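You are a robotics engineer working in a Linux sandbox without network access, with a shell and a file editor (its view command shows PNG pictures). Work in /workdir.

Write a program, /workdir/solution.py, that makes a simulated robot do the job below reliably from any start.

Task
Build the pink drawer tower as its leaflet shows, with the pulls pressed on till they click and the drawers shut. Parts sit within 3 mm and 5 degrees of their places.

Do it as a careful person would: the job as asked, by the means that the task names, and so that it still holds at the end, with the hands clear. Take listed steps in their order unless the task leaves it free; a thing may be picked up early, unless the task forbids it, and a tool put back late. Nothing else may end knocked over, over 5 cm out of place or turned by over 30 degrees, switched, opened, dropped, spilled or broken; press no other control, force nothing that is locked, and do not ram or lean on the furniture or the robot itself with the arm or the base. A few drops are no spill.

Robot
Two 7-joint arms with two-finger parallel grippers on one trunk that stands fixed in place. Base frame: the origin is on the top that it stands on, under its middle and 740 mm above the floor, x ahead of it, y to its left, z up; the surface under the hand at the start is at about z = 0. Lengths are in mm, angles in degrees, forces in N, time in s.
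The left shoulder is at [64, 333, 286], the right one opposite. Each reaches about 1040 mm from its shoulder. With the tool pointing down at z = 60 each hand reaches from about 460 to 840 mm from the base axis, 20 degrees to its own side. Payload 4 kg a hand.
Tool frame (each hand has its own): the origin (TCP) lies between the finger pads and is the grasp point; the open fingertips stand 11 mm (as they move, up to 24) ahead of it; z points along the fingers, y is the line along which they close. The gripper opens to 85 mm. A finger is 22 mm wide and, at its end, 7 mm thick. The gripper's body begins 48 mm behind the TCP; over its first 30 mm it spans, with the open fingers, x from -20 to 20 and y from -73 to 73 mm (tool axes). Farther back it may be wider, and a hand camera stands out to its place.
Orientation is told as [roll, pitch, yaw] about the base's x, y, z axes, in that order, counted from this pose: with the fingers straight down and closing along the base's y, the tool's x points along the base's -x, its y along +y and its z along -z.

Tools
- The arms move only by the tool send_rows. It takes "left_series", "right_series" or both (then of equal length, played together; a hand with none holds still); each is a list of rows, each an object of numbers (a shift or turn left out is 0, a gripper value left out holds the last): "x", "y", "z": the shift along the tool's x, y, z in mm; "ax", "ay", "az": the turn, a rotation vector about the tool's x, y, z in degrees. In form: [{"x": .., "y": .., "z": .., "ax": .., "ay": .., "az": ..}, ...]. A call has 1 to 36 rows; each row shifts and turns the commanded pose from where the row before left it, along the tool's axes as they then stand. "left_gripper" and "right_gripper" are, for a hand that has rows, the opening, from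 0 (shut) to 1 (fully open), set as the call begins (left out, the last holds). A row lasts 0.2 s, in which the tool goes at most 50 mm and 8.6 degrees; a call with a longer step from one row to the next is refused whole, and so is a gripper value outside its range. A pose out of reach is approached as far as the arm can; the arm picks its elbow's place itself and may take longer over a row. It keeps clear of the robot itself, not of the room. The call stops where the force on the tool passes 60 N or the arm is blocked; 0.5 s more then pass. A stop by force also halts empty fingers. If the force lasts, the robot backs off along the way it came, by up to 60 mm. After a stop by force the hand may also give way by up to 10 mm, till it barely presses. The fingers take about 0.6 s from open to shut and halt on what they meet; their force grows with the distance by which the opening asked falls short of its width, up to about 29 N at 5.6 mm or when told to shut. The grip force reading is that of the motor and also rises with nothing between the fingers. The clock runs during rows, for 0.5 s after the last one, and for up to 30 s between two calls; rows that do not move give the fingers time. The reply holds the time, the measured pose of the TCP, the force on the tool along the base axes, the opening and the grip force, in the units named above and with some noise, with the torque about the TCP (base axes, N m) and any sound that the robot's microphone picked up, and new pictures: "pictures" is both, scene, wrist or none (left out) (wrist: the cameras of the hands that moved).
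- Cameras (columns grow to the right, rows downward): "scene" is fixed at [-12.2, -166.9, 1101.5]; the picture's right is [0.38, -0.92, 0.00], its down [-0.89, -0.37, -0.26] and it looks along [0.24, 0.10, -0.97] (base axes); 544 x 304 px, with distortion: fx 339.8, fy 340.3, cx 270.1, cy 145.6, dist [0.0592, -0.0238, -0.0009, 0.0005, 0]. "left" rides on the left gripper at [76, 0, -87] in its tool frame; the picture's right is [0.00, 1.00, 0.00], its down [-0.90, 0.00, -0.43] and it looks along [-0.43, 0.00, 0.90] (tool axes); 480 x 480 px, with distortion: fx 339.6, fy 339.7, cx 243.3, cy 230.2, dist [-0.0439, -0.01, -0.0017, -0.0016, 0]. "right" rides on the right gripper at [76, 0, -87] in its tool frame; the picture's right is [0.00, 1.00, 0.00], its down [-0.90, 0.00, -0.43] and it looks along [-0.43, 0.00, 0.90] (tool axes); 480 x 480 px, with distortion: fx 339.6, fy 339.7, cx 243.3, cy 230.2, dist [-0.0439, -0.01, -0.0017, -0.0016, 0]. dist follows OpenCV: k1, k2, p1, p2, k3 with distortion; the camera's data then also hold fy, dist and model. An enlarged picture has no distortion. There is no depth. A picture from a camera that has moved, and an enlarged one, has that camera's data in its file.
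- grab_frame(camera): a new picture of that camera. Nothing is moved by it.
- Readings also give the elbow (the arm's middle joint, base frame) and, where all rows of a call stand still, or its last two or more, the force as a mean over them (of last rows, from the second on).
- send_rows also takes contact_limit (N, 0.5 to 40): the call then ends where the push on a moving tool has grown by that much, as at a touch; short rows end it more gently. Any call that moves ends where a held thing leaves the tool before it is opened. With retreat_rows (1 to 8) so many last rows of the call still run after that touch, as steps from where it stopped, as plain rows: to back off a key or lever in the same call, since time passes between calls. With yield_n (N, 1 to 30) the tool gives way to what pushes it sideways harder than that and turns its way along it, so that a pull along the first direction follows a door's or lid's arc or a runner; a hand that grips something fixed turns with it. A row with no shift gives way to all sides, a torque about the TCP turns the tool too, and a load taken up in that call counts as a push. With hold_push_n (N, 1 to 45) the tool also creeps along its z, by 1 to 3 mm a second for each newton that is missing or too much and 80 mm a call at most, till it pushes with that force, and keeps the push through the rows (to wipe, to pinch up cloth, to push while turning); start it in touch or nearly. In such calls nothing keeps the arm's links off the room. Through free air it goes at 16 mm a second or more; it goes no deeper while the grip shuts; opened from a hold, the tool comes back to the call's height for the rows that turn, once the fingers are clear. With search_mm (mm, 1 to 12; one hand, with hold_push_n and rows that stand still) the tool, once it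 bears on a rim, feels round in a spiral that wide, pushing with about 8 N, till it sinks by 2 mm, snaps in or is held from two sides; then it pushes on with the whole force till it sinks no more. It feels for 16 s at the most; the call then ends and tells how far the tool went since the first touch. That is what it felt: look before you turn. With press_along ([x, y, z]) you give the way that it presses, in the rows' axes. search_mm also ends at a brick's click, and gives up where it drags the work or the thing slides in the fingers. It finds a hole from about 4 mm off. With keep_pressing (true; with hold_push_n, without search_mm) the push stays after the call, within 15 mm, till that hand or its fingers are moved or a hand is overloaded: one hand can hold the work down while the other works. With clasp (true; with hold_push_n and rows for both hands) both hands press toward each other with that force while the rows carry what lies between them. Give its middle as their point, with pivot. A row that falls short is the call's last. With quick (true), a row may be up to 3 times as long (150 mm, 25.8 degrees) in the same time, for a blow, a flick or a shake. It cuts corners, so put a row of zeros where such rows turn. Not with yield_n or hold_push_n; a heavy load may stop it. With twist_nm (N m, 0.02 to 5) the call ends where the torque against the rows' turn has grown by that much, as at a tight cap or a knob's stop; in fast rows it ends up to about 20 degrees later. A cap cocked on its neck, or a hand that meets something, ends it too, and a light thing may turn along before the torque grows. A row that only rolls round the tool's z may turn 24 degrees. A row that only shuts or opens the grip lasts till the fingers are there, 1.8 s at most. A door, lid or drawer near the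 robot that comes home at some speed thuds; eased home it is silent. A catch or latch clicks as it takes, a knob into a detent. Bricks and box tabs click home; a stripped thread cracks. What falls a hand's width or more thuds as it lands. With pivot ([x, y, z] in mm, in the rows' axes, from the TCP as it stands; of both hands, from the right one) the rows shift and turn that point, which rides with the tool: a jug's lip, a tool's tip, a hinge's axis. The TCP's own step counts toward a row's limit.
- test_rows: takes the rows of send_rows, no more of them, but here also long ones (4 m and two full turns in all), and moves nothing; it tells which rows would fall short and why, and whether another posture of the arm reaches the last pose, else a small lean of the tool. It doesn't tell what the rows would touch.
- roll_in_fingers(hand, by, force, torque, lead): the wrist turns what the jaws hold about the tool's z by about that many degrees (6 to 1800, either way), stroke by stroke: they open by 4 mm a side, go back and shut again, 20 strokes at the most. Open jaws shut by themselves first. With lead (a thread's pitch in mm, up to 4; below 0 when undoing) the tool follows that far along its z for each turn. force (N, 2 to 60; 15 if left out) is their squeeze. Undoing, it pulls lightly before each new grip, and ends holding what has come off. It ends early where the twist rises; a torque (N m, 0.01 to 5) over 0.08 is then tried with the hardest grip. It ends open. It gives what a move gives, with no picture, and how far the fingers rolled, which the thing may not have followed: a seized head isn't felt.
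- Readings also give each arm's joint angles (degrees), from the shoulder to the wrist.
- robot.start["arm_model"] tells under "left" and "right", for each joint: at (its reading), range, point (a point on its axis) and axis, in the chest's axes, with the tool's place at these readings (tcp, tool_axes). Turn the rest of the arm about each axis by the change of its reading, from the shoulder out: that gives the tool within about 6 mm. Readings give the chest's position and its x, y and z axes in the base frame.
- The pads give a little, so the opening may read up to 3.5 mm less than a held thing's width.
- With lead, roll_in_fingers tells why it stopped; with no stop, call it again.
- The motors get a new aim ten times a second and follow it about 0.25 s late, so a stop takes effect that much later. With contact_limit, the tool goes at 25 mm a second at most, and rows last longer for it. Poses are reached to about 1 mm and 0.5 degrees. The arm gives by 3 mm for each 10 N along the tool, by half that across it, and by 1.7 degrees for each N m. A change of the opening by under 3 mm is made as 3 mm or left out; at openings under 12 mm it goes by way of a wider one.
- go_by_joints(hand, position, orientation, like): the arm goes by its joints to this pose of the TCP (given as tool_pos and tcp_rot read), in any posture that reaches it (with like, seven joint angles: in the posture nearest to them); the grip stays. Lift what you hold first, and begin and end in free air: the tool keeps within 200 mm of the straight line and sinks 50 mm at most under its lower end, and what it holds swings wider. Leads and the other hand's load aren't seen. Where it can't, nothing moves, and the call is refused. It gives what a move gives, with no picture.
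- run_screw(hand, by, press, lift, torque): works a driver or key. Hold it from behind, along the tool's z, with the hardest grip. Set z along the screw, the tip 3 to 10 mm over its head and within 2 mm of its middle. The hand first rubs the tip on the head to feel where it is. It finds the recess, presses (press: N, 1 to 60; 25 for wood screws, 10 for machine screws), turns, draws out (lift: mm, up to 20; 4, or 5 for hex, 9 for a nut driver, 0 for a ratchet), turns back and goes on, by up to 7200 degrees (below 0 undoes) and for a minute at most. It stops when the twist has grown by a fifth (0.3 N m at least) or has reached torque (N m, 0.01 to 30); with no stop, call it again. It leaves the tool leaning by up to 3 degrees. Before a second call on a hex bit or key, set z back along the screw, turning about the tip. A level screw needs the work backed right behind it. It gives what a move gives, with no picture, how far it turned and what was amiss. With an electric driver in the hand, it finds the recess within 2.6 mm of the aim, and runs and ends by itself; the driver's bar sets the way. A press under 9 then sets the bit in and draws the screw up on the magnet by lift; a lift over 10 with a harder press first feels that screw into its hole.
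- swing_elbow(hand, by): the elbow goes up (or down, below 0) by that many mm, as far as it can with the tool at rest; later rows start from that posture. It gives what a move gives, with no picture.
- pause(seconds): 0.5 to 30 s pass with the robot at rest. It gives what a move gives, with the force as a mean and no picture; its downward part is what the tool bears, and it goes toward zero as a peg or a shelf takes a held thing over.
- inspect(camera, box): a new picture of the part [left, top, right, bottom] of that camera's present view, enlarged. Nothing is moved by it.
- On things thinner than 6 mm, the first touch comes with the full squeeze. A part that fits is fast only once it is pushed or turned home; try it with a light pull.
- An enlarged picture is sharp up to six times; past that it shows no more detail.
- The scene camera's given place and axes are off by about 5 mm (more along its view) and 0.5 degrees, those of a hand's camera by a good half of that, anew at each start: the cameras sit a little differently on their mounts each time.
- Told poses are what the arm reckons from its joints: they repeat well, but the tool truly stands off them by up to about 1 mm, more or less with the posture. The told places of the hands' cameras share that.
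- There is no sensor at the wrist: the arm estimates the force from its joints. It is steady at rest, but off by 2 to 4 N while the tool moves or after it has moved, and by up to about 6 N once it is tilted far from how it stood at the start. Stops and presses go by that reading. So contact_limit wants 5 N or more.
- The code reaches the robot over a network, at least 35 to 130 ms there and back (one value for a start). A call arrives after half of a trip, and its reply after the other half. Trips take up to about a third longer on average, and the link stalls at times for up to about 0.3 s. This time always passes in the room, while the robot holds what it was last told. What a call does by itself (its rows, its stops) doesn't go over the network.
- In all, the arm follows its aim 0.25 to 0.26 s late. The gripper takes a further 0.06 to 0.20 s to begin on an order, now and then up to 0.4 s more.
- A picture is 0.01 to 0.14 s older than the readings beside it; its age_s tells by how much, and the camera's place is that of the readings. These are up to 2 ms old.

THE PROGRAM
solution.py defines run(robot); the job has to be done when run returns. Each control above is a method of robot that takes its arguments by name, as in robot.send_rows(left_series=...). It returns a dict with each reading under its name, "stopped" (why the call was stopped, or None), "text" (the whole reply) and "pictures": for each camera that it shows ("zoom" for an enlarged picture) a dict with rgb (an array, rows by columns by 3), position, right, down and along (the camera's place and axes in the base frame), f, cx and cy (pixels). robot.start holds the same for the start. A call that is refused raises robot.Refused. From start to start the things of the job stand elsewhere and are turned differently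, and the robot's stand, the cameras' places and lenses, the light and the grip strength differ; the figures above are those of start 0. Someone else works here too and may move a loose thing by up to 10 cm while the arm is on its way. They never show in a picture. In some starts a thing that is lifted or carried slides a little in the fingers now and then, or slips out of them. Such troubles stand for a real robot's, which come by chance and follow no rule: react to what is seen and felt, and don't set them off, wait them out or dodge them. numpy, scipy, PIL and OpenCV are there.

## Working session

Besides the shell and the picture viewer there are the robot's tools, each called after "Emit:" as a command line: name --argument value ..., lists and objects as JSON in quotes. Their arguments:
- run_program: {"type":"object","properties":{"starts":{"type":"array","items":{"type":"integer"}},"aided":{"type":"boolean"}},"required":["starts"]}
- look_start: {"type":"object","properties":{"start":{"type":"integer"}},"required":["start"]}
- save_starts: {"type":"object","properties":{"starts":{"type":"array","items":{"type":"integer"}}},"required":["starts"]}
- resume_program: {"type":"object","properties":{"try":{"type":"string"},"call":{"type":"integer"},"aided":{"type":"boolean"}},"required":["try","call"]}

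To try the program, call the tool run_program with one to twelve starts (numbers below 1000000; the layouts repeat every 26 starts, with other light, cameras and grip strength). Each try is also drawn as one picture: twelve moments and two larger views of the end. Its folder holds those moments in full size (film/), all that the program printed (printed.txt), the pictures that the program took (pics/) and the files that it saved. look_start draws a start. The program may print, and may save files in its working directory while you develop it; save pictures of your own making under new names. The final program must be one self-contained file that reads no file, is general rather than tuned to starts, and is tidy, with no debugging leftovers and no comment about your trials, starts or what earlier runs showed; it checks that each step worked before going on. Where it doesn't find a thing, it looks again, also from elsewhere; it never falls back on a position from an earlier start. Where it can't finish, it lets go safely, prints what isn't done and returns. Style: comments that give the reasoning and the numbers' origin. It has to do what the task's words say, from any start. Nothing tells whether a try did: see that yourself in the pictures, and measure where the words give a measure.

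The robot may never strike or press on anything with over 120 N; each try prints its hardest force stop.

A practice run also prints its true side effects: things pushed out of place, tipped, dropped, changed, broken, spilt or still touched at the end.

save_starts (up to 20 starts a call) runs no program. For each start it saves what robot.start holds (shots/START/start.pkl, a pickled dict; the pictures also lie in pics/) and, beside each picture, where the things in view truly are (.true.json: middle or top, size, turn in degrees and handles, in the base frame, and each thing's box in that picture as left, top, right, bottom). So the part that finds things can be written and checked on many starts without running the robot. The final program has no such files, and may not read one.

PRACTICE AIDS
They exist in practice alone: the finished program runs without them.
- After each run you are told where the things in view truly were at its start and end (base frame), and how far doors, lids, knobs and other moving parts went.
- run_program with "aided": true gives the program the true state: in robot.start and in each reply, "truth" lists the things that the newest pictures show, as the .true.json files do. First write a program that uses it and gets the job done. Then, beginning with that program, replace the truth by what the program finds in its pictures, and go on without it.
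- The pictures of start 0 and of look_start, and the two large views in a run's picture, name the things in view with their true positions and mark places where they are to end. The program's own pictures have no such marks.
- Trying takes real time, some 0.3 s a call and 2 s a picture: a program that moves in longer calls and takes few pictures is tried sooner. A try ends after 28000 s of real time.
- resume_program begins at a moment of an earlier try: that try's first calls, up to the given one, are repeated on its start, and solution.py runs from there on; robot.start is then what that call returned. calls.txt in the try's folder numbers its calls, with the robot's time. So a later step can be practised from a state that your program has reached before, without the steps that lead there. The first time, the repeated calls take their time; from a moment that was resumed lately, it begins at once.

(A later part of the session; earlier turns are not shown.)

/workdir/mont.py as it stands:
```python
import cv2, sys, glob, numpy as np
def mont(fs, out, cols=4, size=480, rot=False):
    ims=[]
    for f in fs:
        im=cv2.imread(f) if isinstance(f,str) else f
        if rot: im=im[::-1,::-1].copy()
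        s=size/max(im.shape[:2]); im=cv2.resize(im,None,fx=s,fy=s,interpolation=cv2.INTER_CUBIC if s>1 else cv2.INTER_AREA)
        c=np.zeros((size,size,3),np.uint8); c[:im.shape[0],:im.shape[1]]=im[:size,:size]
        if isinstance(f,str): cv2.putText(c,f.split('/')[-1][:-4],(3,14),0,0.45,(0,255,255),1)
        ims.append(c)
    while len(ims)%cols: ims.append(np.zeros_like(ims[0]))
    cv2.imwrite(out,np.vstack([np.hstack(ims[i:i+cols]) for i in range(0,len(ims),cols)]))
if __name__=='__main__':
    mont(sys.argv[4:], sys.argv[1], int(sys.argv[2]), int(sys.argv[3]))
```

```bash
cd /workdir && cat dev.py src/90_dev.py build.sh; ls; ls runs 2>/dev/null | tail -20
```

```text
import json, glob, cv2, numpy as np, os
import solution as S
def load(path, mount=np.eye(4)):
    d = json.load(open(path[:-4] + '.json')); d['rgb'] = cv2.imread(path)[:, :, ::-1].copy()
    return S.Picture(d, mount)
def overlay(pic, members, pose, others=(), k=2, img=None):
    im = cv2.resize(pic.rgb[:, :, ::-1], None, fx=k, fy=k, interpolation=cv2.INTER_CUBIC) if img is None else img
    o = S.Outline(members, pose, pic, others)
    if len(o.uv):
        off, tr, _ = S.pull_of_edges(o, 1.0)
        for uv, t in zip(o.uv, tr):
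            cv2.circle(im, tuple(np.round(((uv + .5) * k - .5)*8).astype(int)), 8, (0, 255, 0) if t > 0.35 else (255, 80, 0), -1, cv2.LINE_AA, 3)
    return im
def one(kind): return [(S.SHAPES[kind], np.eye(4))]
def state(run, k):
    import pickle, zlib
    d = glob.glob(f'runs/{run}*')[0]; st = pickle.load(open(f'{d}/ck{k:02d}.pkl', 'rb'))
    class R: pass
    r = R(); r.start = pickle.loads(zlib.decompress(open(d + '/start.z', 'rb').read())); r.Refused = KeyError
    job = S.Job(r); w = job.world
    w.parts = [S.Part(*p) for p in st['parts']]; w.tower = [w.parts[i] for i in st['tower']]; w.relief.heights = st['heights']
    for a, (m, aim, _) in zip(job.rig.arms, st['arms']): a.mount, a.aim, a.told_camera = m, aim, r.start['told'][a.name]
    S.restore_seats(job, st)
    return job
def shot(job, run, name, side=1, opening=20):
    arm = job.rig.arms[side]; p = load(glob.glob(f'runs/{run}*/pics/{name}*.png')[0], arm.mount)
    p.blinds = [(p.told @ S.inv(arm.told_camera), S.finger_boxes(opening))]; return p
np.set_printoptions(suppress=True, linewidth=200, precision=2)
class Rec: pass
def fits(run, names=None):
    """The Fit inputs that a run logged."""
    import pickle
    d = glob.glob(f'runs/{run}*')[0]
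    metas = [(f[:-5] + '.png', json.load(open(f))) for f in sorted(glob.glob(d + '/pics/*.json')) if 'true' not in f]
    key = np.array([m['position'] + m['along'] + [m['f']] for _, m in metas])
    out, fh = [], open(d + '/fits.pkl', 'rb')
    while True:
        try: n, name, members, prior, pics, spread, others, axes, spans, pose = pickle.load(fh)
        except EOFError: break
        if names and not name.startswith(names): continue
        r = Rec(); r.n, r.name, r.kinds, r.prior, r.spread, r.others, r.axes, r.spans, r.pose, r.run = n, name, members, prior, spread, others, axes, spans, pose, run
        r.pics = []
        for told, f, mount, blinds, arm in pics:
            k = np.argmin(np.minimum(*(abs(key - np.r_[told[:3, 3], told[:3, 2], s * f[0]]) @ [1, 1, 1, 100, 100, 100, 1] for s in (1, 2))))
            r.pics.append((metas[k][0], mount, blinds)); r.arm = arm
        out.append(r)
    return out
def pictures(r):
    out = []
    for f, mount, blinds in r.pics:
        p = load(f, mount); p.blinds = []
        for pose, boxes in blinds:
            if len(boxes) == 13 and hasattr(S, 'finger_blinds'): boxes = S.finger_blinds(2 * boxes[6, 0, 1])
            p.blinds.append((pose, boxes))
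        out.append(p)
    return out
def members(r): return [(S.SHAPES[k], T) for k, T in r.kinds]
def draw(fit, k=1.5):
    ims = []
    for o, targets, w in fit.pairs:
        im = cv2.resize(o.picture.rgb[:, :, ::-1], None, fx=k, fy=k, interpolation=cv2.INTER_CUBIC)
        for uv, t in zip(o.uv, w / o.firmness):
            cv2.circle(im, tuple(np.round(((uv + .5) * k - .5) * 8).astype(int)), 7, (0, 255, 0) if t > 0.3 else (255, 80, 0), -1, cv2.LINE_AA, 3)
        ims.append(im)
    return ims
def set_arm(job, side, pos, rot, q, w):
    a = job.rig.arms[side]; job.rig.reply = dict(job.rig.reply)
    job.rig.reply.update({f'{a.name}_tool_pos': pos, f'{a.name}_tcp_rot': rot, f'{a.name}_joint angles': q, f'{a.name}_gripper_width': w}); a.aim = a.pose
    return a


import time, pickle, traceback
_T0, _LOG, _N = time.time(), [], [0, 0, 0.0]
np.set_printoptions(suppress=True, linewidth=200)

def tilt_of(T):
    return np.degrees(np.arccos(np.clip(T[2, 2], -1, 1)))

def log(*a):
    if not _LOG: _LOG.append(open('log.txt', 'w'))
    print(f'[{time.time() - _T0:4.0f} {_N[2]:5.0f}]', *a, file=_LOG[0], flush=True)

def log_call(rig, name, arguments):
    _N[0] += 1; r = rig.reply; _N[2] = r.get('t', 0)
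    if len(_N) == 3: _N.append(_N[2])
    if _N[2] - _N[3] > LIMIT: log('NOTE time limit'); raise SystemExit
    hand = arguments.get('hand') or ('left' if 'left_series' in arguments else 'right')
    opts = {k: (round(v, 2) if isinstance(v, float) else v) for k, v in arguments.items() if not k.endswith('series') and k not in ('hand', 'like', 'position', 'orientation')}
    extra = {k: v for k, v in r.items() if k not in ('text', 'pictures', 'stopped', 't') and not k.startswith(('left', 'right', 'chest', 'hardest', 'stops so'))}
    log('   .', name[:5], hand[0], len(arguments.get(hand + '_series', [])), opts or '', r[hand + '_tool_pos'], r[hand + '_tcp_rot'], 'lag', np.round((rig.arms[hand == 'right'].pose - rig.arms[hand == 'right'].aim)[:3, 3], 1), 'F', r[hand + '_force'], 'w', r[hand + '_gripper_width'],
        'q', np.round(r[hand + '_joint angles']).astype(int).tolist(), extra or '', ('STOP ' + r['stopped']) if r['stopped'] else '')
    known = ('t:', 'left_', 'right_', 'chest ')
    for line in r['text'].splitlines():
        if line.strip() and not any(k in line for k in ('joints allow', 'so far', 'row 1')) and not line.startswith(known) and line != r['stopped']: log('   TEXT', line[:300])

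def log_world(world):
    for p in world.parts: log('  part', p.kind, np.round(p.pose[:3, 3], 1), round(yaw_of(p.pose), 1), round(tilt_of(p.pose), 1), round(float(getattr(p, 'match', 0)), 2))
    h = world.terrain((400, 0), 700, 2.0).heights
    v = np.interp(h, [0, 12, 50, 100, 300, 2000], [0, 50, 110, 160, 225, 255]).astype(np.uint8)
    cv2.imwrite('terrain.png', cv2.applyColorMap(np.ascontiguousarray(v.T[::-1, ::-1]), cv2.COLORMAP_TURBO)[140:590])

def log_fit(name, *fits):
    _N[1] += 1
    ims = {}
    for fit in fits:
        for o, targets, w in fit.pairs:
            p = o.picture
            im = ims.setdefault(id(p), cv2.resize(p.rgb[:, :, ::-1], None, fx=1.5, fy=1.5, interpolation=cv2.INTER_CUBIC))
            trust = w / o.firmness
            for uv, t in zip(o.uv, trust):
                cv2.circle(im, tuple(np.round(((uv + .5) * 1.5 - .5) * 8).astype(int)), 7, (0, 255, 0) if t > 0.3 else (255, 80, 0), -1, cv2.LINE_AA, 3)
    for k, im in enumerate(ims.values()): cv2.imwrite(f'f{_N[1]:03d}_{name}{k}.jpg', im, [cv2.IMWRITE_JPEG_QUALITY, 88])
    members, prior, pictures, spread, others, axes, spans = fits[0].args
    kinds = {id(s): k for k, s in SHAPES.items()}
    pics = [(p.told, p.f, p.mount, p.blinds, p.arm.name) for p in pictures]
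    pickle.dump((_N[1], name, [(kinds[id(s)], T) for s, T in members], prior, pics, spread, list(others), axes, spans, fits[0].pose), open('fits.pkl', 'ab'))
    log(f'  fit f{_N[1]:03d} {name}', *[f'match {f.match:.2f} seen {f.seen:.0f} doubt {np.round(f.doubt, 2)}' for f in fits])

class Counted:
    """Counts the robot's calls, as calls.txt does."""
    def __init__(self, robot, start, n): self._r, self.start, self.n, self.Refused = robot, start, n, robot.Refused
    def __getattr__(self, name):
        def f(**k):
            self.n += 1
            return getattr(self._r, name)(**k)
        return f

def checkpoint(job):
    w, rig = job.world, job.rig
    state = dict(parts=[(p.kind, p.pose) for p in w.parts], seats=[p.seat and (p.seat.place, w.parts.index(p.seat.host), p.seat.entry, p.seat.step) for p in w.parts], tower=[w.parts.index(p) for p in w.tower], heights=w.relief.heights,
                 arms=[(a.mount, a.aim, a in job.pilot.parked) for a in rig.arms], n=rig.robot.n)
    pickle.dump(state, open(f'ck{len(w.tower):02d}.pkl', 'wb'))
    log(f'=== checkpoint {len(w.tower)} at call {rig.robot.n}')
    if len(w.tower) >= STOP_AT: raise SystemExit

def restore_seats(job, state):
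    w = job.world
    if 'seats' in state:
        for p, s in zip(w.parts, state['seats']): p.seat = s and Seat(s[0], w.parts[s[1]], *s[2:])
    else:
        tower = w.tower
        for step, p in enumerate(tower[1:]):
            w.tower = tower[:step + 1]
            p.seat = min(job.seats(step), key=lambda s: norm(s.miss(p.pose)[3:]))
        w.tower = tower

def mishap(job, plan):
    """Drops parts on purpose: DROPS maps a step to how far along the way to its seat."""
    step = job.open_steps()[0]
    if step in DROPS and plan.seat.host:
        share, arm = DROPS.pop(step), plan.arm
        goal = job.pilot.above(arm, plan.seat.goal @ plan.grip, 60)
        path = job.pilot.route(arm, goal, job.world.terrain())
        job.pilot.make_way(arm, path); job.pilot.parked.discard(arm)
        k = max(1, int(len(path) * share))
        job.pilot.follow(arm, path[:k])
        part, arm.held = arm.held, None
        log('    NOTE drop', part.kind, np.round(six_of(arm.pose @ arm.grasp)))
        arm.send(path[k:k + 4] or [arm.aim] * 3, opening_for(arm.width))
        part.pose, part.lost = arm.pose @ arm.grasp, True
        raise Setback('dropped on purpose')

def run(robot):
    if STATE:
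        import base64, zlib
        start, state = pickle.loads(zlib.decompress(base64.b64decode(STATE)))
        start = {**start, **{k: v for k, v in robot.start.items() if k != 'pictures'}}
        job = Job(Counted(robot, start, state['n'])); w = job.world
        w.parts = [Part(*p) for p in state['parts']]; w.tower = [w.parts[k] for k in state['tower']]; w.relief.heights = state['heights']
        restore_seats(job, state)
        for a, (mount, aim, parked) in zip(job.rig.arms, state['arms']):
            a.mount, a.aim, a.told_camera = mount, aim, start['told'][a.name]
            if parked: job.pilot.parked.add(a)
    else:
        start = robot.start
        job = Job(Counted(robot, start, 0))
    small = {**start, 'pictures': {k: {**v, 'rgb': 0 * np.asarray(v['rgb'])} for k, v in start['pictures'].items()}, 'told': {a.name: a.told_camera for a in job.rig.arms}}
    import zlib
    open('start.z', 'wb').write(zlib.compress(pickle.dumps(small)))
    try:
        if not STATE: job.prepare()
        job.build()
        job.retire()
        log('NOTE done')
    except SystemExit:
        pass
    except Exception:
        log(traceback.format_exc()); print(traceback.format_exc()[-500:])
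#!/bin/bash
# ./build.sh [stop_at [run_dir checkpoint]]   |   ./build.sh final
cd /workdir
if [ "$1" = final ]; then cat src/[0-8]*.py | grep -v '# dev$' > solution.py; exit; fi
cat src/*.py > solution.py
python3 - "$@" <<'P' >> solution.py
import sys, pickle, zlib, base64, glob
a = sys.argv[1:]
print(f'\nSTOP_AT = {a[0] if a else 99}'); import os; print('DROPS =', os.environ.get('DROPS', '{}')); print('LIMIT =', os.environ.get('LIMIT', '3200'))
if len(a) > 1:
    d = glob.glob(f'runs/{a[1]}*')[0]
    start = pickle.loads(zlib.decompress(open(d + '/start.z', 'rb').read())); state = pickle.load(open(f'{d}/ck{int(a[2]):02d}.pkl', 'rb'))
    print(f'STATE = "{base64.b64encode(zlib.compress(pickle.dumps((start, state)))).decode()}"')
    print('resume', d, 'call', state['n'], file=sys.stderr)
else:
    print('STATE = None')
P
python3 -c "import solution"
build.sh
data.py
dev.py
e1.py
e2.py
e3.py
e4.py
e5.py
e6.py
e7.py
e8.py
ed.py
explib.py
f001_tower0.jpg
lg
log.txt
mont.py
ov
pics
pk.py
runs
shots
sm
solution.py
src
st.py
start0
t1.py
t10.py
t11.py
t12.py
t13.py
t14.py
t15.py
t16.py
t17.py
t18.py
t19.py
t2.py
t20.py
t21.py
t22.py
t23.py
t24.py
t25.py
t26.py
t27.py
t28.py
t29.py
t3.py
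t30.py
t31.py
t32.py
t33.py
t34.py
t35.py
t36.py
t37.py
t38.py
t39.py
t4.py
t40.py
t5.py
t6.py
t7.py
t8.py
t9.py
tmp
028_start132
028_start136
028_start140
028_start145
028_start147
028_start150
028_start152
028_start155
029_start158
029_start162
029_start173
029_start176
029_start178
029_start181
030_start157
030_start159
030_start165
030_start166
030_start171
030_start180
```

```bash
cd /workdir && grep -n -E "checkpoint 1[5-9]|f1(3[5-9]|4[0-9]|5[0-9])|drawer at|lowered|pressed|CHECK|SETBACK" runs/030_start157/log.txt | sed -n '/checkpoint 15/,$p' | cut -c1-220 | head -90; ls runs/030_start157 | grep -E "f1(3[5-9]|4[0-9])"
```

```text
843:[1464  1548] === checkpoint 15 at call 660
872:[1502  1595]     lowered [-0.31 -0.59 28.33  0.16  0.25  0.47]
884:[1514  1605]     lowered [-1.42 -0.21 29.96  0.17  0.78  0.18]
890:[1525  1608] SETBACK the drawer does not go in
897:[1530  1611]     CHECK wall [ 0.13 -0.14  0.58 -0.34 -0.16 -0.  ]
903:[1533  1615]     CHECK wall [ 0.24  0.06 -0.08 -0.24 -0.27 -0.05]
918:[1550  1633]     lowered [-1.4  -0.15 33.15  0.18  0.26  0.03]
930:[1570  1645]     lowered [-0.01 -0.43 -0.83  0.17 -0.18  0.23]
942:[1583  1653]     CHECK drawer [-0.43 -0.25 -0.33 -0.15  0.52  0.16]
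943:[1583  1653] === checkpoint 16 at call 726
964:[1604  1684] SETBACK no way for the right arm
971:[1617  1699]     CHECK wall [ 0.16 -0.26 -0.17 -0.11  0.04  0.03]
977:[1621  1703]     CHECK wall [-0.01 -0.1   0.13 -0.02 -0.11  0.03]
985:[1634  1714]   fit f135 host match 0.54 seen 618 doubt [0.14 0.07 0.15 0.09 0.1  0.15]
986:[1634  1714]     drawer at [-0.52 -0.88 92.96  0.01 -0.    0.2 ]
995:[1645  1727]     lowered [-0.16  0.05 -2.95 -0.18  0.09 -0.03]
996:[1646  1727]   fit f136 hand_pull match 0.52 seen 69 doubt [0.65 0.44 0.92 0.9  1.76 0.86]
1002:[1652  1733]   fit f137 tower match 0.63 seen 364 doubt [0.09 0.29 0.33 0.23 0.24 0.16]
1004:[1653  1733]   fit f138 host match 0.56 seen 446 doubt [0.12 0.14 0.18 0.1  0.1  0.19]
1005:[1653  1733]     drawer at [-0.13 -2.93 92.86  0.    0.   -0.55]
1006:[1653  1733]   fit f139 check_pull match 0.74 seen 51 doubt [0.29 0.67 1.58 1.99 1.84 1.79]
1007:[1653  1733]     CHECK pull [-0.31  1.   -1.16  0.01  0.02  0.42]
1008:[1653  1733] === checkpoint 17 at call 763
1012:[1657  1742]   fit f140 see_divider match 0.67 seen 126 doubt [0.27 0.38 0.56 0.2  0.2  0.26]
1022:[1665  1757]   fit f141 hand_divider match 0.62 seen 46 doubt [0.67 0.34 1.4  0.68 2.26 0.74]
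1024:[1667  1757]   fit f142 tower match 0.65 seen 496 doubt [0.07 0.14 0.26 0.22 0.21 0.09]
1026:[1669  1757]   fit f143 host match 0.43 seen 839 doubt [0.08 0.1  0.16 0.1  0.1  0.11]
1027:[1669  1757]     drawer at [-0.44 -0.21 92.75 -0.01 -0.01  0.05]
1036:[1683  1770]     lowered [-0.31 -0.18  5.73  0.23 -0.18 -0.03]
1037:[1684  1770]   fit f144 hand_divider match 0.60 seen 39 doubt [1.1  0.37 1.44 0.99 3.14 0.77]
1043:[1692  1776]   fit f145 tower match 0.63 seen 472 doubt [0.07 0.18 0.27 0.22 0.22 0.1 ]
1045:[1692  1776]   fit f146 host match 0.53 seen 596 doubt [0.1  0.11 0.16 0.1  0.1  0.13]
1046:[1692  1776]     drawer at [ 0.11  1.81 92.83  0.    0.01 -0.05]
1047:[1693  1776]   fit f147 check_divider match 0.68 seen 109 doubt [0.3  0.29 1.96 0.75 1.98 0.41]
1048:[1693  1776]     CHECK divider [ 0.   -2.91  0.25  1.23  0.01 -0.03]
1050:[1696  1783]   fit f148 tower match 0.57 seen 455 doubt [0.1  0.21 0.37 0.23 0.24 0.14]
1052:[1697  1783]   fit f149 host match 0.57 seen 524 doubt [0.12 0.13 0.18 0.1  0.1  0.16]
1053:[1697  1783]     drawer at [-0.29 -0.34 92.95  0.03 -0.   -0.2 ]
1054:[1697  1783]   fit f150 check_divider match 0.41 seen 147 doubt [0.3  0.53 1.97 1.19 1.8  0.57]
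1055:[1697  1783]     CHECK divider [ 0.03  1.69 -0.17  3.89  0.3  -0.02]
1058:[1703  1787]   fit f151 tower match 0.54 seen 411 doubt [0.17 0.29 0.46 0.24 0.22 0.18]
1060:[1703  1787]   fit f152 check_wall match 0.56 seen 247 doubt [0.28 0.88 1.4  1.52 0.54 0.27]
1061:[1703  1787]     CHECK wall [-0.75  0.12  0.59 -0.28  1.28  0.07]
1064:[1706  1789]   fit f153 tower match 0.59 seen 466 doubt [0.12 0.23 0.49 0.23 0.24 0.17]
1066:[1706  1789]   fit f154 check_wall match 0.63 seen 210 doubt [0.93 0.91 1.47 1.56 1.55 0.3 ]
1067:[1706  1789]     CHECK wall [ 0.04  0.36 -0.24 -0.23 -0.03 -0.09]
1068:[1706  1789] === checkpoint 18 at call 794
1073:[1711  1796]   fit f155 see_top match 0.71 seen 698 doubt [0.07 0.07 0.17 0.17 0.17 0.09]
1088:[1723  1818]   fit f156 hand_top match 0.64 seen 520 doubt [0.09 0.13 0.18 0.37 0.24 0.15]
1090:[1725  1818]   fit f157 tower match 0.66 seen 318 doubt [0.08 0.22 0.45 0.24 0.23 0.11]
1100:[1734  1831]     lowered [-0.32  0.04  2.4   0.48  0.25  0.23]
1101:[1736  1831]   fit f158 hand_top match 0.55 seen 520 doubt [0.11 0.14 0.18 0.39 0.26 0.18]
1107:[1745  1838]   fit f159 check_top match 0.62 seen 658 doubt [0.1  0.09 0.22 0.42 0.36 0.12]
1108:[1745  1838]     CHECK top [ 0.18  0.14  2.84  2.77 -0.19  0.2 ]
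1111:[1748  1843]     CHECK top [0.49 0.29 3.17 2.42 0.09 0.25]
1114:[1751  1849]     CHECK top [0.47 0.39 3.22 2.58 0.19 0.27]
1119:[1761  1857] SETBACK the top does not sit right
1137:[1790  1881] SETBACK the tower is not where it was
1147:[1815  1907]     CHECK wall [-3. -3.  0. -0.  0.  0.]
1153:[1820  1912]     CHECK wall [-0.29 -0.25  0.81 -0.71 -0.08 -0.3 ]
1159:[1825  1920]     CHECK wall [-3. -3.  0.  0.  0.  0.]
1165:[1831  1926]     CHECK wall [-0.04 -2.86 -0.27  0.55 -0.02 -0.15]
1172:[1838  1937]     CHECK wall [-0.    0.68 -0.54 -0.06 -0.02 -0.05]
1180:[1854  1948] SETBACK the tower is not where it was
1190:[1882  1973]     CHECK wall [-3. -3. -0. -0.  0. -0.]
1196:[1888  1978]     CHECK wall [-0.22 -0.14  1.08 -0.34  0.19  0.08]
1202:[1892  1984]     CHECK wall [-3. -3. -0.  0.  0.  0.]
1208:[1898  1989]     CHECK wall [-0.03  0.68 -0.51  0.04 -0.01 -0.08]
1216:[1916  2001] SETBACK the tower is not where it was
1226:[1944  2023]     CHECK wall [-3. -3.  0. -0.  0.  0.]
1232:[1949  2029]     CHECK wall [-0.07  0.12  1.34 -0.48  0.05 -0.03]
1238:[1953  2034]     CHECK wall [-3. -3.  0. -0. -0.  0.]
1244:[1958  2040]     CHECK wall [-0.06 -2.05 -0.43  0.7   0.07  0.04]
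1251:[1975  2058]     lowered [-0.4   1.05 20.05 -0.07  0.17  0.05]
1260:[1996  2070] SETBACK the top does not stay as it is laid down
1274:[2059  2138] SETBACK no top can be brought to its place
1279:[2079  2155] SETBACK no top can be brought to its place
1284:[2102  2174] SETBACK no top can be brought to its place
1289:[2124  2194] SETBACK no top can be brought to its place
1294:[2144  2214] SETBACK no top can be brought to its place
1299:[2163  2232] SETBACK no top can be brought to its place
1304:[2186  2251] SETBACK no top can be brought to its place
1309:[2210  2272] SETBACK no top can be brought to its place
1314:[2233  2292] SETBACK no top can be brought to its place
f135_host0.jpg
f135_host1.jpg
f136_hand_pull0.jpg
f137_tower0.jpg
f138_host0.jpg
f139_check_pull0.jpg
f140_see_divider0.jpg
f141_hand_divider0.jpg
f142_tower0.jpg
f143_host0.jpg
f143_host1.jpg
f144_hand_divider0.jpg
f145_tower0.jpg
f146_host0.jpg
f147_check_divider0.jpg
f148_tower0.jpg
f149_host0.jpg
```

```bash
cd /workdir && cat src/40_robot.py src/60_travel.py
```

```text
# ------------------------------------------------------------------ the robot's own shape


def tool_at(heading, pitch):
    """The tool pointing down, its camera on the side away from `heading`; a pitch leans the camera towards the vertical."""
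    return turn(Z, heading) @ turn(Y, pitch) @ DOWN


def tip_ahead(opening):
    """How far the fingertips stand ahead of the TCP (found by touching the table)."""
    return float(np.interp(opening, [0, 12, 25, 38, 51, 68, 85], [24.2, 24.5, 24.0, 23.0, 20.8, 16.9, 11.0]))


def finger_boxes(opening, steps=((37, 50, 16), (50, 65, 20), (65, 80, 20), (80, 110, 20)), palm=48):
    """Pads, finger backs, their linkage and the palm, in the tool frame. The linkage comes in `steps`:
    from and to how far behind the fingertips, and half its thickness. The palm begins `palm` mm behind the TCP."""
    tip, half = tip_ahead(opening), opening / 2
    knuckle, crank = half + 32, 63 + 0.14 * opening
    boxes = []
    for k in (-1, 1):
        boxes += [[[-11, k * half, tip - 38], [11, k * (half + 7.5), tip]],
                  [[-8, k * (half + 7.5), tip - 38], [8, k * (half + 14), tip - 6]]]
        for z0, z1, wide in steps:
            outer = np.interp(z1, [45, 90], [knuckle, crank])
            inner = np.interp(z1, [42, 85], [half, min(half, 6)])
            boxes.append([[-wide, k * inner, tip - z1], [wide, k * outer, tip - z0]])
    boxes.append([[-20, -40, -78], [20, 40, -palm]])
    return np.sort(np.array(boxes, float), axis=1)


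def finger_blinds(opening):
    """What of the gripper hides things from its own camera, which sees past the slim outer links and the round palm."""
    return finger_boxes(opening, ((38, 43, 8), (43, 49, 13), (49, 56, 13), (56, 64, 13), (64, 74, 14), (74, 110, 16)), 57)


# The gripper's round body, the hand camera on its bracket, the wrist and the sensor housing on it.
WRIST_BOXES = np.array([[[-38, -27, -150], [38, 27, -78]], [[-27, -38, -150], [27, 38, -78]],
                        [[30, -17, -130], [98, 17, -78]], [[-46, -46, -350], [46, 46, -150]],
                        [[40, -48, -172], [80, 48, -130]]], float)

# The mast between the arms: its foot, its clamp and its pole, which leans backwards.
MAST_BOXES = np.array([[[-52, -52, 0], [52, 52, 70]], [[-125, -26, 70], [84, 26, 115]],
                       [[-90, -22, 115], [22, 22, 330]], [[-200, -22, 330], [-40, 22, 700]]], float)


class Chain:
    """One arm's joints, to know beforehand what it reaches and where its links go."""

    def __init__(self, model, chest):
        self.at, self.range = np.array(model['at']), np.array(model['range'])
        self.points, self.axes = apply(chest, model['point']), unit(np.array(model['axis']) @ chest[:3, :3].T)
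        home = shift(*model['tcp'])
        home[:3, :3] = np.array(model['tool_axes']).T
        self.home = tidy(chest @ home)
        self.handed = np.sign(self.axes[6] @ self.home[:3, 2])  # the arms' joints count opposite ways
        self.shoulder = np.r_[self.points[0, :2], self.points[1, 2]]

    def forward(self, q):
        """For rows of joint angles: the joints' points and axes, and the tool's pose."""
        R, t = np.tile(np.eye(3), (len(q), 1, 1)), np.zeros((len(q), 3))
        points, axes = [], []
        for point, axis, angle in zip(self.points, self.axes, (q - self.at).T):
            points.append(R @ point + t)
            axes.append(R @ axis)
            R = R @ Rotation.from_rotvec(angle[:, None] * axis, degrees=True).as_matrix()
            t = points[-1] - R @ point
        tool = np.tile(np.eye(4), (len(q), 1, 1))
        tool[:, :3, :3], tool[:, :3, 3] = R @ self.home[:3, :3], R @ self.home[:3, 3] + t
        return np.stack(points, 1), np.stack(axes, 1), tool

    def solve(self, goals):
        """Joint angles with the elbow straight up (joint 3 at 0), and by how many degrees each stays clear of its ends."""
        goals = np.asarray(goals)
        wrist = goals[:, :3, 3] - 310 * goals[:, :3, 2] - self.shoulder
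        q = np.tile([0.0, 30, 0, 90, 0, 60, 0], (len(goals), 1))
        q[:, 0] = np.degrees(np.arctan2(wrist[:, 1], wrist[:, 0])) * np.sign(self.axes[0, 2])
        free = [0, 1, 3, 4, 5]
        for _ in range(24):
            points, axes, tool = self.forward(q)
            ahead = tool[:, None, :3, 2]
            miss = np.c_[goals[:, :3, 3] - tool[:, :3, 3], 300 * (goals[:, :3, 2] - tool[:, :3, 2])]
            J = np.concatenate([np.cross(axes, tool[:, None, :3, 3] - points), 300 * np.cross(axes, ahead)], -1)[:, free]
            step = np.degrees(np.linalg.solve(J @ J.transpose(0, 2, 1) + 50 * np.eye(5), J @ miss[..., None])[..., 0])
            q[:, free] += step * np.minimum(1, 20 / np.maximum(abs(step).max(1, keepdims=True), 1e-9))
            if abs(step).max() < 0.05:
                break
        roll = np.arctan2(dot(np.cross(tool[:, :3, 0], goals[:, :3, 0]), axes[:, 6]), dot(tool[:, :3, 0], goals[:, :3, 0]))
        q[:, 6] = np.degrees(roll)
        return q, np.where(norm(miss) < 3, self.slack(q), -norm(miss))

    def track(self, q, poses):
        """The joint angles at each of the poses, from each row of q on. Rows move the joints as little as can be,
        so the elbow drifts aside as the hand turns."""
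        q, out = np.array(q, float, ndmin=2), []
        for pose in poses:
            for _ in range(2):
                points, axes, tool = self.forward(q)
                twist = Rotation.from_matrix(pose[:3, :3] @ tool[:, :3, :3].transpose(0, 2, 1)).as_rotvec()
                miss = np.c_[pose[:3, 3] - tool[:, :3, 3], twist]
                J = np.concatenate([np.cross(axes, tool[:, None, :3, 3] - points), axes], -1).transpose(0, 2, 1)
                q = q + np.degrees(np.linalg.pinv(J) @ miss[..., None])[..., 0]
            out.append(q)
        return np.stack(out, 1)

    def postures(self, pose):
        """Joint angles for one pose with the elbow straight up, and ever farther to either side."""
        out = [self.solve([pose])[0][0]]
        for side in (-1, 1):
            q = out[0]
            for _ in range(3):
                points, axes, tool = (a[0] for a in self.forward(q[None]))
                J = np.c_[np.cross(axes, tool[:3, 3] - points), axes].T
                idle = np.linalg.svd(J)[2][-1]
                q = self.track(q + 16 * side * idle * np.sign(idle[2]), [pose])[0, 0]
                out.append(q)
        return np.array(out)[[0, 1, 4, 2, 5, 3, 6]]

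    def slack(self, q):
        """By how many degrees the joints stay clear of their ends."""
        slack = np.minimum(q - self.range[:, 0], self.range[:, 1] - q)
        slack[:, 3] = np.minimum(slack[:, 3], (q[:, 3] - 12) / 2)  # a stretched elbow has no reach to spare
        slack[:, 5] = np.minimum(slack[:, 5], q[:, 5] - 5)  # and a straight wrist can't turn every way
        return slack.min(1)

    def spine(self, q):
        """Points along the middle of the arm from its foot to its fingers; all of it lies within 55 mm of them."""
        points, _, tool = self.forward(np.atleast_2d(q))
        hand = [tool[:, :3, :3] @ point + tool[:, :3, 3] for point in ([50, 0, -120], [0, 0, -20])]
        ends = [points[:, 0] * [1, 1, 0]] + [points[:, k] for k in (1, 3, 5, 6)] + hand
        return np.concatenate([np.linspace(a, b, 8, axis=1) for a, b in zip(ends, ends[1:])], 1)

    def polar(self, pose):
        """Bearing from the shoulder, distance from it and height."""
        x, y = pose[:2, 3] - self.shoulder[:2]
        return np.array([np.degrees(np.arctan2(y, x)), np.hypot(x, y), pose[2, 3]])

    def at_polar(self, pose, bearing, radius, z):
        pose = pose.copy()
        pose[:3, 3] = apply(flat(*self.shoulder[:2], z, bearing), [radius, 0, 0])
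        return pose

    def swing(self, a, b, roll):
        """Poses from a to b round the shoulder; the hand turns the way that the last joint, now at `roll`, allows."""
        q = self.solve([a, b])[0]
        q[0, 6] = roll + wrap(q[0, 6] - roll)
        start, end = self.polar(a), self.polar(b)
        way = np.hypot(np.radians(end[0] - start[0]) * max(start[1], end[1]), norm(end[1:] - start[1:]))
        turns = abs(q[1] - q[0])
        steps = int(max(way / 30, turns.max() / 8, (turns @ [1, 0, 0, 0, 1, 0, 1] + norm(rotvec(inv(a) @ b))) / 16)) + 1
        shares = np.arange(1, steps) / steps
        tools = self.forward(q[0] + shares[:, None] * (q[1] - q[0]))[2] if steps > 1 else []
        return [self.at_polar(tool, *(start + s * (end - start))) for tool, s in zip(tools, shares)] + [b]


# ------------------------------------------------------------------ moving


class Setback(Exception):
    """A step didn't work out, but may at another try."""


class NoWay(Setback):
    """An arm can't get somewhere; nothing has been touched."""


class Impasse(Exception):
    """The job can't be finished."""


def between(a, b, mm, degrees):
    """Poses on the straight way from a to b (b included), with steps no longer than given."""
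    rv = rotvec(inv(a) @ b)
    n = int(max(1, np.ceil(norm(b[:3, 3] - a[:3, 3]) / mm), np.ceil(norm(rv) / degrees)))
    return [shift(*(b[:3, 3] - a[:3, 3]) * k / n) @ a @ turn(rv * k / n) for k in range(1, n + 1)]


class Arm:
    """One arm: its readings, and the pose last commanded, on which rows build."""

    def __init__(self, rig, name):
        self.rig, self.name = rig, name
        start = rig.robot.start
        chest = shift(*start['chest position'])
        chest[:3, :3] = np.array(start['chest axes']).T
        self.chain = Chain(start['arm_model'][name], chest)
        self.aim, self.mount = self.pose, np.eye(4)
        self.held, self.grasp, self.width = None, None, None  # the part in the hand, its pose there and its width
        self.sample = Picture(start['pictures'][name])
        self.told_camera = inv(self.pose) @ self.sample.told

    def reading(self, key):
        return np.array(self.rig.reply[f'{self.name}_{key}'], float)

    @property
    def pose(self):
        T = shift(*self.reading('tool_pos'))
        T[:3, :3] = Rotation.from_euler('xyz', self.reading('tcp_rot'), degrees=True).as_matrix()
        return T @ DOWN

    @property
    def opening(self):
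        return float(self.reading('gripper_width'))

    @property
    def joints(self):
        return self.reading('joint angles')

    @property
    def arrived(self):
        miss = six_of(inv(self.pose) @ self.aim)
        return norm(miss[:3]) < 5 and norm(miss[3:]) < 3

    @property
    def camera(self):
        """The camera's pose in the tool frame."""
        return self.told_camera @ self.mount

    @property
    def points(self):
        """Points on the hand and on what it holds, in the tool frame; an empty hand gets room to open and shut."""
        if self.held:
            return np.vstack([finger_points(self.width), WRIST_POINTS, apply(self.grasp, self.held.shape.edges[::2, :3])])
        return np.vstack([finger_points(14), finger_points(50), finger_points(85), WRIST_POINTS])

    @property
    def air(self):
        """How far to keep over things on the way; a load may have slid down in the fingers."""
        return 28.0 if self.held else 15.0

    def blinds(self, pose, load=True):
        """What of the hand and its load may stand in a camera's view."""
        fingers = [(pose, finger_blinds(self.width if self.held else self.opening))]
        return fingers + [(pose @ self.grasp, self.held.shape.boxes)] if self.held and load else fingers

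    def send(self, poses, opening=None, **options):
        """Plays the poses as rows. Returns why the arm stopped, or None."""
        if opening is not None:
            options[f'{self.name}_gripper'] = float(np.clip(opening / 85, 0, 1))
        poses = [p for a, b in zip([self.aim] + poses, poses) for p in between(a, b, 48, 8.4)]
        for first in range(0, len(poses), 36):
            rows = []
            for pose in poses[first:first + 36]:
                step = np.round(six_of(inv(self.aim) @ pose), 3)
                rows.append(dict(zip(('x', 'y', 'z', 'ax', 'ay', 'az'), map(float, step))))
                self.aim = tidy(self.aim @ nudge(step))
            stopped = self.rig.call('send_rows', **{f'{self.name}_series': rows}, **options)
            if stopped or 'hold_push_n' in options:
                self.aim = self.pose
            if stopped:
                return stopped
        return None

    def line(self, goal, mm=25.0, **options):
        return self.send(between(self.aim, goal, mm, 7.0), **options)

    def slide(self, by, mm=25.0, **options):
        return self.line(shift(*by) @ self.aim, mm, **options)

    def settle(self, goal, mm=0.35, degrees=0.3):
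        """The joints have play, so the aim is shifted till the reading meets the goal.
        Returns whether the hand is free; if it stays farther behind than the play allows, it rests on something."""
        limit = min((self.pose - self.aim)[2, 3] + 2.2, 4.0)
        for _ in range(4):
            miss = six_of(inv(self.pose) @ goal)
            if (self.pose - self.aim)[2, 3] > limit:
                return False
            if norm(miss[:3]) < mm and norm(miss[3:]) < degrees:
                break
            self.send([self.aim @ nudge(0.8 * miss)] * 2)
        return True

    def fingers(self, opening):
        """The fingers need 0.6 s and may start 0.6 s late; the call itself adds 0.5 s."""
        return self.send([self.aim] * 4, opening)

    def let_go(self):
        part, self.held = self.held, None
        part.pose = self.pose @ self.grasp
        return part

    def snap(self, box=None):
        """A picture of the whole view, or an enlarged one of a box in it."""
        robot = self.rig.robot
        if box is None:
            data = robot.grab_frame(camera=self.name)['pictures'][self.name]
        else:
            data = robot.inspect(camera=self.name, box=[int(v) for v in box])['pictures']['zoom']
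        picture = Picture(data, self.mount, self.blinds(self.pose) + [(np.eye(4), self.rig.trunk)])
        picture.arm = self
        return picture

    def foresee(self, pose):
        """What the camera would have in view with the tool at this pose."""
        picture = copy.copy(self.sample)
        picture.told, picture.mount = pose @ self.told_camera, self.mount
        picture.blinds = self.blinds(pose)
        return picture


class Rig:
    """The robot with its last readings."""

    def __init__(self, robot):
        self.robot, self.reply, self.heard = robot, robot.start, ''
        self.arms = [Arm(self, 'left'), Arm(self, 'right')]
        feet = [[[x - 50, y - 50, 0], [x + 50, y + 50, 350]] for x, y, _ in (arm.chain.shoulder for arm in self.arms)]
        self.trunk = np.r_[feet, MAST_BOXES]

    def call(self, name, **arguments):
        self.reply = getattr(self.robot, name)(**arguments)
        self.heard += str(self.reply.get('heard') or '')
        log_call(self, name, arguments)  # dev
        for arm in self.arms:
            if arm.held and (arm.opening < 0.3 * arm.width or 'left the tool' in str(self.reply['stopped'])):
                arm.aim = arm.pose
                part = arm.let_go()
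                part.lost = True
                raise Setback(f'the {part.kind} slipped out of the fingers')
        return self.reply['stopped']

    @property
    def free_arms(self):
        return [arm for arm in self.arms if not arm.held]

    def other(self, arm):
        return self.arms[arm is self.arms[0]]


# ------------------------------------------------------------------ getting about


class Pilot:
    """Moves the arms through free air."""

    # By how much a way may rise, and be drawn towards the middle of the arm's reach; the shorter detours come first.
    DETOURS = sorted(itertools.product((0, 30, 70, 120, 180, 250, 330, 420), (0, 70, 160, 300)), key=lambda d: d[0] + 0.6 * d[1])

    def __init__(self, world):
        self.world, self.rig, self.parked = world, world.rig, set()

    def unfold(self):
        """Draws each hand up and back along its own arm, where the way must be free, and sets its elbow upright."""
        for arm in self.rig.arms:
            bearing, radius, z = arm.chain.polar(arm.aim)
            arm.slide(25 * Z)
            arm.line(arm.chain.at_polar(arm.aim, bearing, min(radius, 330), 400))
        for arm in self.rig.arms:
            goal = arm.aim @ turn(Z, -arm.chain.handed * arm.chain.solve([arm.aim])[0][0, 6])
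            self.take_posture(arm, goal, arm.chain.solve([goal])[0][0])
            self.parked.add(arm)

    def take_posture(self, arm, pose, q):
        angles = Rotation.from_matrix((pose @ DOWN)[:3, :3]).as_euler('xyz', degrees=True)
        with contextlib.suppress(self.rig.robot.Refused):
            self.rig.call('go_by_joints', hand=arm.name, position=pose[:3, 3].tolist(), orientation=angles.tolist(),
                          like=q.tolist())
        arm.aim = arm.pose

    def route(self, arm, goal, terrain):
        """The lowest way to the goal that keeps well over everything: up, round the shoulder and down, if need be with
        the hand upright. A long way also keeps 70 mm over the table, for someone may have moved a part into it."""
        chain, start, points = arm.chain, arm.aim, arm.points
        snug = min(2, *terrain.headroom([start, goal], points, 4)) - 1

        def clear(poses, margin, air):
            q, room = self.world.reach(arm, poses)
            reached = room.min() > min(1, room[0] - 1) and np.all(abs(np.diff(q[:, 6])) < 60)
            return reached and terrain.headroom(poses, points, margin).min() >= air

        straight = [start] + between(start, goal, 12, 5)
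        if norm(rotvec(inv(start) @ goal)) < 25 and len(straight) < 16 and clear(straight, 8, arm.air - 7):
            return between(start, goal, 25, 7)
        polars = chain.polar(start), chain.polar(goal)
        upright = [flat(*pose[:3, 3], yaw_of(pose @ DOWN)) @ DOWN for pose in (start, goal)]
        for margin, ends, (rise, draw) in itertools.product((24, 12, 4), ((start, goal), upright), self.DETOURS):
            least = [pose[2, 3] + max(0, 70 - apply(pose, points)[:, 2].min()) for pose in ends]
            a, b = (chain.at_polar(pose, bearing, radius + np.clip(380 - radius, -draw, draw), max(z, min(least) + rise))
                    for pose, (bearing, radius, _), z in zip(ends, polars, least))
            if terrain.headroom([a, b], points, margin).min() < arm.air or self.world.reach(arm, [a, b])[1].min() < 1:
                continue
            across = chain.swing(a, b, arm.joints[6])
            # Slanting legs begin with a lift, to come out from between the neighbours.
            up, down = (between(p, shift(z=min(40, (top - p)[2, 3])) @ p, 25, 7) for p, top in ((start, a), (goal, b)))
            up, down = up + between(up[-1], a, 25, 7), down + between(down[-1], b, 25, 7)
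            if clear([a] + across, margin, arm.air) and clear([start] + up, 4, snug) and clear([goal] + down, 4, snug):
                return up + across + down[::-1] + [goal]
        return None

    @staticmethod
    def gap(spines, others):
        """The air between two arms. Their feet can't give way, and are left to the map of heights."""
        return spatial.cKDTree(others[:, 8:].reshape(-1, 3)).query(spines[:, 8:].reshape(-1, 3))[0].min() - 110

    def make_way(self, arm, poses):
        """Parks the other arm high, near its own shoulder and as far as may be from these poses of `arm`."""
        other = self.rig.other(arm)
        spines, here = arm.chain.spine(arm.chain.solve(poses)[0]), arm.chain.spine(arm.joints)
        air, least = (self.gap(s, other.chain.spine(other.joints)) for s in (spines, here))
        if other in self.parked and air > 50:
            return
        terrain, side = self.world.terrain(), np.sign(other.chain.shoulder[1])
        spots = np.array([other.chain.at_polar(tool_at(side * bearing + 180 + roll, 0), side * bearing, radius, z)
                          for bearing in range(-50, 110, 10) for radius, z in ((290, 420), (380, 420), (380, 560))
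                          for roll in (-90, 0, 90)])
        q, room = self.world.reach(other, spots)
        gaps = np.array([self.gap(spines, spine[None]) for spine in other.chain.spine(q)])
        better = gaps > (air + 5 if other in self.parked else min(air, 20) - 5)
        fit = better & (room > 10) & (terrain.headroom(spots, other.points, 24) > 30)
        for k in [k for k in np.argsort(0.1 * abs(q - other.joints).max(1) - np.minimum(gaps, 220)) if fit[k]][:12]:
            path = self.route(other, spots[k], terrain)
            if path and self.gap(other.chain.spine(other.chain.solve(path)[0]), here) > min(least - 10, 0):
                self.follow(other, path)
                self.parked.add(other)
                air = gaps[k]
                break
        if air < -15:  # the links are slimmer than reckoned, and the arms keep clear of each other by themselves
            raise NoWay('the other arm has nowhere to go')

    def safe_run(self, arm, postures, poses):
        """For each posture: through how many poses the elbow stays high and off the walls, and the joints off their ends."""
        q = arm.chain.track(postures, poses).reshape(-1, 7)
        least = min(14, self.world.elbow_room(arm, arm.joints)[0] - 2)
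        sideways = abs(np.sin(np.radians(q[:, 1])) * np.sin(np.radians(q[:, 2])))
        safe = (self.world.elbow_room(arm, q) > least) & (arm.chain.slack(q) > 1) & (sideways < 0.3)
        return np.cumprod(safe.reshape(-1, len(poses)), axis=1).sum(1)

    def follow(self, arm, path, beyond=()):
        """Goes along a path, and on the way sets the elbow anew before it drifts too far.
        The last posture also serves for the poses `beyond`."""
        poses, fresh = path + list(beyond), False
        while poses:
            run = self.safe_run(arm, arm.joints, poses)[0]
            if run < min(len(poses), 6) and not fresh:
                postures = arm.chain.postures(arm.aim)
                postures = postures[self.world.elbow_room(arm, postures) > 14]
                runs, fresh = self.safe_run(arm, postures, poses) if len(postures) else [0], True
                if max(runs) > run:
                    self.take_posture(arm, arm.aim, postures[np.argmax(runs)])
                continue
            ahead = len(poses) - len(beyond)
            if ahead == 0 and (run == len(poses) or fresh):
                break
            if run == 0:
                raise NoWay(f'the {arm.name} elbow has no room')
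            leg = poses[:min(ahead, run if run == len(poses) else max(1, run - 2))]
            stopped = arm.send(leg) or not arm.arrived and arm.send([arm.aim] * 4)
            if stopped:
                raise Setback(f'the {arm.name} arm was stopped: {stopped}')
            if not arm.arrived:
                arm.aim = arm.pose
                raise NoWay(f'the {arm.name} arm fell short')
            poses, fresh = poses[len(leg):], False

    def go(self, arm, goal, then=None):
        """Takes the arm to a pose in free air, from which it may go straight on to the pose `then`."""
        path = self.route(arm, goal, self.world.terrain())
        if path is None:
            raise NoWay(f'no way for the {arm.name} arm')
        beyond = [] if then is None else between(goal, then, norm((then - goal)[:3, 3]) / 2.5 + 1, 180)
        self.make_way(arm, [arm.aim] + path + beyond)
        self.parked.discard(arm)
        self.follow(arm, path, beyond)

    def above(self, arm, pose, least=25.0):
        """The pose raised till the hand and its load are in free air."""
        terrain = self.world.terrain(pose[:3, 3], 360, 2.0)
        rises = [max(least, arm.air + 1 - terrain.headroom(pose, arm.points, margin)[0]) for margin in (12, 6, 2)]
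        return shift(z=next((r for r in rises if r < 140), 70)) @ pose

    def rise(self, arm):
        """Lifts a hand into free air from wherever it has come to stand."""
        arm.aim = arm.pose
        if self.world.terrain(arm.aim[:3, 3], 360, 2.0).headroom(arm.aim, arm.points, 6)[0] < arm.air:
            arm.line(self.above(arm, arm.aim, 10), 8)

    def view(self, arms, target, distance, unlike=(), slant=0.0, toward=(0, 0, 0)):
        """Takes a hand camera to where it sees the target clear of the fingers, from about `distance`, and `slant` degrees
        off the vertical, if it can be `toward` some side. The hand is turned otherwise than in the poses `unlike`."""
        terrain, choices = self.world.terrain(), []
        tools = np.array([tool_at(heading, pitch) for heading in range(0, 360, 20) for pitch in (-20, -8, 2, 14, 32, 50)])
        for arm in arms:
            sight = tools[:, :3, :3] @ arm.camera[:3, :3] @ unit([0, -0.2, 1])
            cost = 2.5 * (np.arccos(np.clip(-sight[:, 2], -1, 1)) - np.radians(slant)) ** 2
            cost += (lean_of(tools) / 60) ** 2 - 6 * sight @ toward
            for pose in unlike:
                cost += np.maximum(tools[:, :3, 0] @ pose[:3, 0] + 0.4, 0) ** 2
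            for stretch in (1, 1.25, 1.55, 0.85):
                poses = tools.copy()
                poses[:, :3, 3] = target - stretch * distance * sight - tools[:, :3, :3] @ arm.camera[:3, 3]
                q, room = self.world.reach(arm, poses)
                total = cost + 3 * abs(np.log(stretch)) + abs(q - arm.joints).max(1) / 500 + np.maximum(1 - room / 25, 0)
                total += 0.4 * (terrain.headroom(poses, arm.points, 24) < 20) + 0.3 * (arm in self.parked)
                fit = (room > 6) & (sight[:, 2] < -0.7) & (terrain.headroom(poses, arm.points, 12) > arm.air)
                choices += [(c, arm, pose) for c, pose in zip(total[fit], poses[fit])]
        for _, arm, pose in sorted(choices, key=lambda c: c[0])[:8]:
            with contextlib.suppress(NoWay):
                self.go(arm, pose)
                return arm
        return None
```

```bash
cd /workdir && sed -n 978,1010p runs/030_start157/log.txt | cut -c1-260; python3 mont.py tmp/m.png 3 640 runs/030_start157/f135_host0.jpg runs/030_start157/f138_host0.jpg runs/030_start157/f143_host0.jpg runs/030_start157/f143_host1.jpg runs/030_start157/f146_host0.jpg runs/030_start157/f149_host0.jpg
```

```text
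[1621  1703]     lookout [-25. -33.  34.] 0.73
[1625  1709]    . send_ l 19  [435.3, 263.7, 419.8] [0.1, 0.0, 169.9] lag [ 1.  -0.2 -0.2] F [-0.1, 0.8, 0.1] w 14.0 q [14, 9, 5, 76, -1, 95, 1]  
[1629  1714]    . send_ r 21  [237.2, -41.3, 170.1] [-0.2, 22.4, -126.8] lag [ 1.6  1.2 -1.3] F [-0.6, 0.0, 0.5] w 26.0 q [32, 6, -30, 138, 21, 16, -28]  
[1630  1714]   fit f133 hand_pull match 0.65 seen 69 doubt [0.87 0.33 1.12 0.87 1.95 0.84]
[1630  1714]     slid [-1.38 -0.45  1.36 -0.07  3.83  0.05]
[1632  1714]   fit f134 tower match 0.59 seen 255 doubt [0.15 0.15 0.32 0.2  0.24 0.19]
[1632  1714]     tower moved [ 1.35  0.6  -0.45 -0.08  0.09  0.11]
[1634  1714]   fit f135 host match 0.54 seen 618 doubt [0.14 0.07 0.15 0.09 0.1  0.15]
[1634  1714]     drawer at [-0.52 -0.88 92.96  0.01 -0.    0.2 ]
[1636  1719]    . send_ r 8  [262.3, -4.3, 190.9] [0.1, 18.4, -126.6] lag [ 0.5  1.5 -1.7] F [0.3, -0.1, -1.3] w 26.0 q [31, 10, -32, 125, 18, 29, -23]  
[1637  1721]    . send_ r 7 {'contact_limit': 8.0} [262.6, -5.0, 149.3] [0.1, 18.3, -126.7] lag [ 0.8  0.8 -1.8] F [-0.1, 0.2, -1.8] w 26.0 q [38, 16, -26, 129, 27, 21, -33]  
[1638  1722]    . send_ r 1  [261.7, -6.1, 149.7] [0.1, 18.4, -126.6] lag [ 1.4  1.7 -1.4] F [0.3, 0.1, -2.5] w 26.0 q [38, 15, -26, 129, 27, 21, -33]  
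[1639  1723]    . send_ r 2  [260.6, -7.3, 150.6] [-0.1, 18.9, -126.7] lag [ 1.4  1.9 -1.7] F [-0.6, 0.2, -2.3] w 26.0 q [38, 15, -26, 130, 27, 20, -33]  
[1640  1724]    . send_ r 2  [260.2, -8.3, 151.4] [-0.5, 18.2, -126.8] lag [ 1.2  1.3 -1.3] F [-1.3, 0.0, -1.8] w 26.0 q [36, 15, -27, 129, 26, 21, -31]  
[1640  1725]    . send_ r 2  [260.4, -7.6, 151.0] [-0.1, 18.8, -126.7] lag [ 1.4  1.6 -1.5] F [0.1, 0.0, -1.5] w 26.0 q [38, 15, -26, 130, 27, 20, -33]  
[1645  1727]    . send_ r 7 {'contact_limit': 8.0} [260.3, -8.0, 136.7] [-0.1, 18.8, -126.7] lag [1.3 1.2 3.7] F [-1.4, -0.1, -1.8] w 26.0 q [41, 16, -22, 131, 31, 17, -36] {'heard': 'snap', 'stopped in row 7 (right hand)': "the force on the tool changed by as
[1645  1727]    TEXT heard: snap
[1645  1727]     lowered [-0.16  0.05 -2.95 -0.18  0.09 -0.03]
[1646  1727]   fit f136 hand_pull match 0.52 seen 69 doubt [0.65 0.44 0.92 0.9  1.76 0.86]
[1646  1727]     slid [-0.27  0.35  0.26 -0.1  -0.45  0.03]
[1648  1729]    . send_ r 4 {'right_gripper': 0.42} [260.4, -7.9, 136.7] [-0.1, 18.9, -126.7] lag [0.1 0.1 0. ] F [-1.3, 0.0, -1.4] w 36.0 q [41, 16, -22, 131, 31, 17, -36]  
[1648  1730]    . send_ r 2  [260.2, -7.7, 177.7] [0.0, 18.9, -126.7] lag [-0.1  0.3  0.8] F [-2.2, -0.5, -0.8] w 36.0 q [33, 11, -31, 127, 20, 26, -26]  
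[1650  1730]     lookout [-65. -88.  25.] 0.68
[1650  1733]    . send_ r 5  [194.5, -95.6, 202.1] [-0.1, 19.1, -126.7] lag [-0.7 -0.   0.2] F [-0.2, -0.4, -1.5] w 36.0 q [26, -10, -31, 139, -8, 30, 2]  
[1652  1733]   fit f137 tower match 0.63 seen 364 doubt [0.09 0.29 0.33 0.23 0.24 0.16]
[1652  1733]     tower moved [ 0.22  0.5  -0.01  0.13 -0.02 -0.07]
[1653  1733]   fit f138 host match 0.56 seen 446 doubt [0.12 0.14 0.18 0.1  0.1  0.19]
[1653  1733]     drawer at [-0.13 -2.93 92.86  0.    0.   -0.55]
[1653  1733]   fit f139 check_pull match 0.74 seen 51 doubt [0.29 0.67 1.58 1.99 1.84 1.79]
[1653  1733]     CHECK pull [-0.31  1.   -1.16  0.01  0.02  0.42]
[1653  1733] === checkpoint 17 at call 763
[1654  1733] PLAN divider [ 483. -316.   17.] right width 3.0 cost 0.03 leans 0 0 
[1655  1733]     lookout [-81.  32.  70.] 1.55
```

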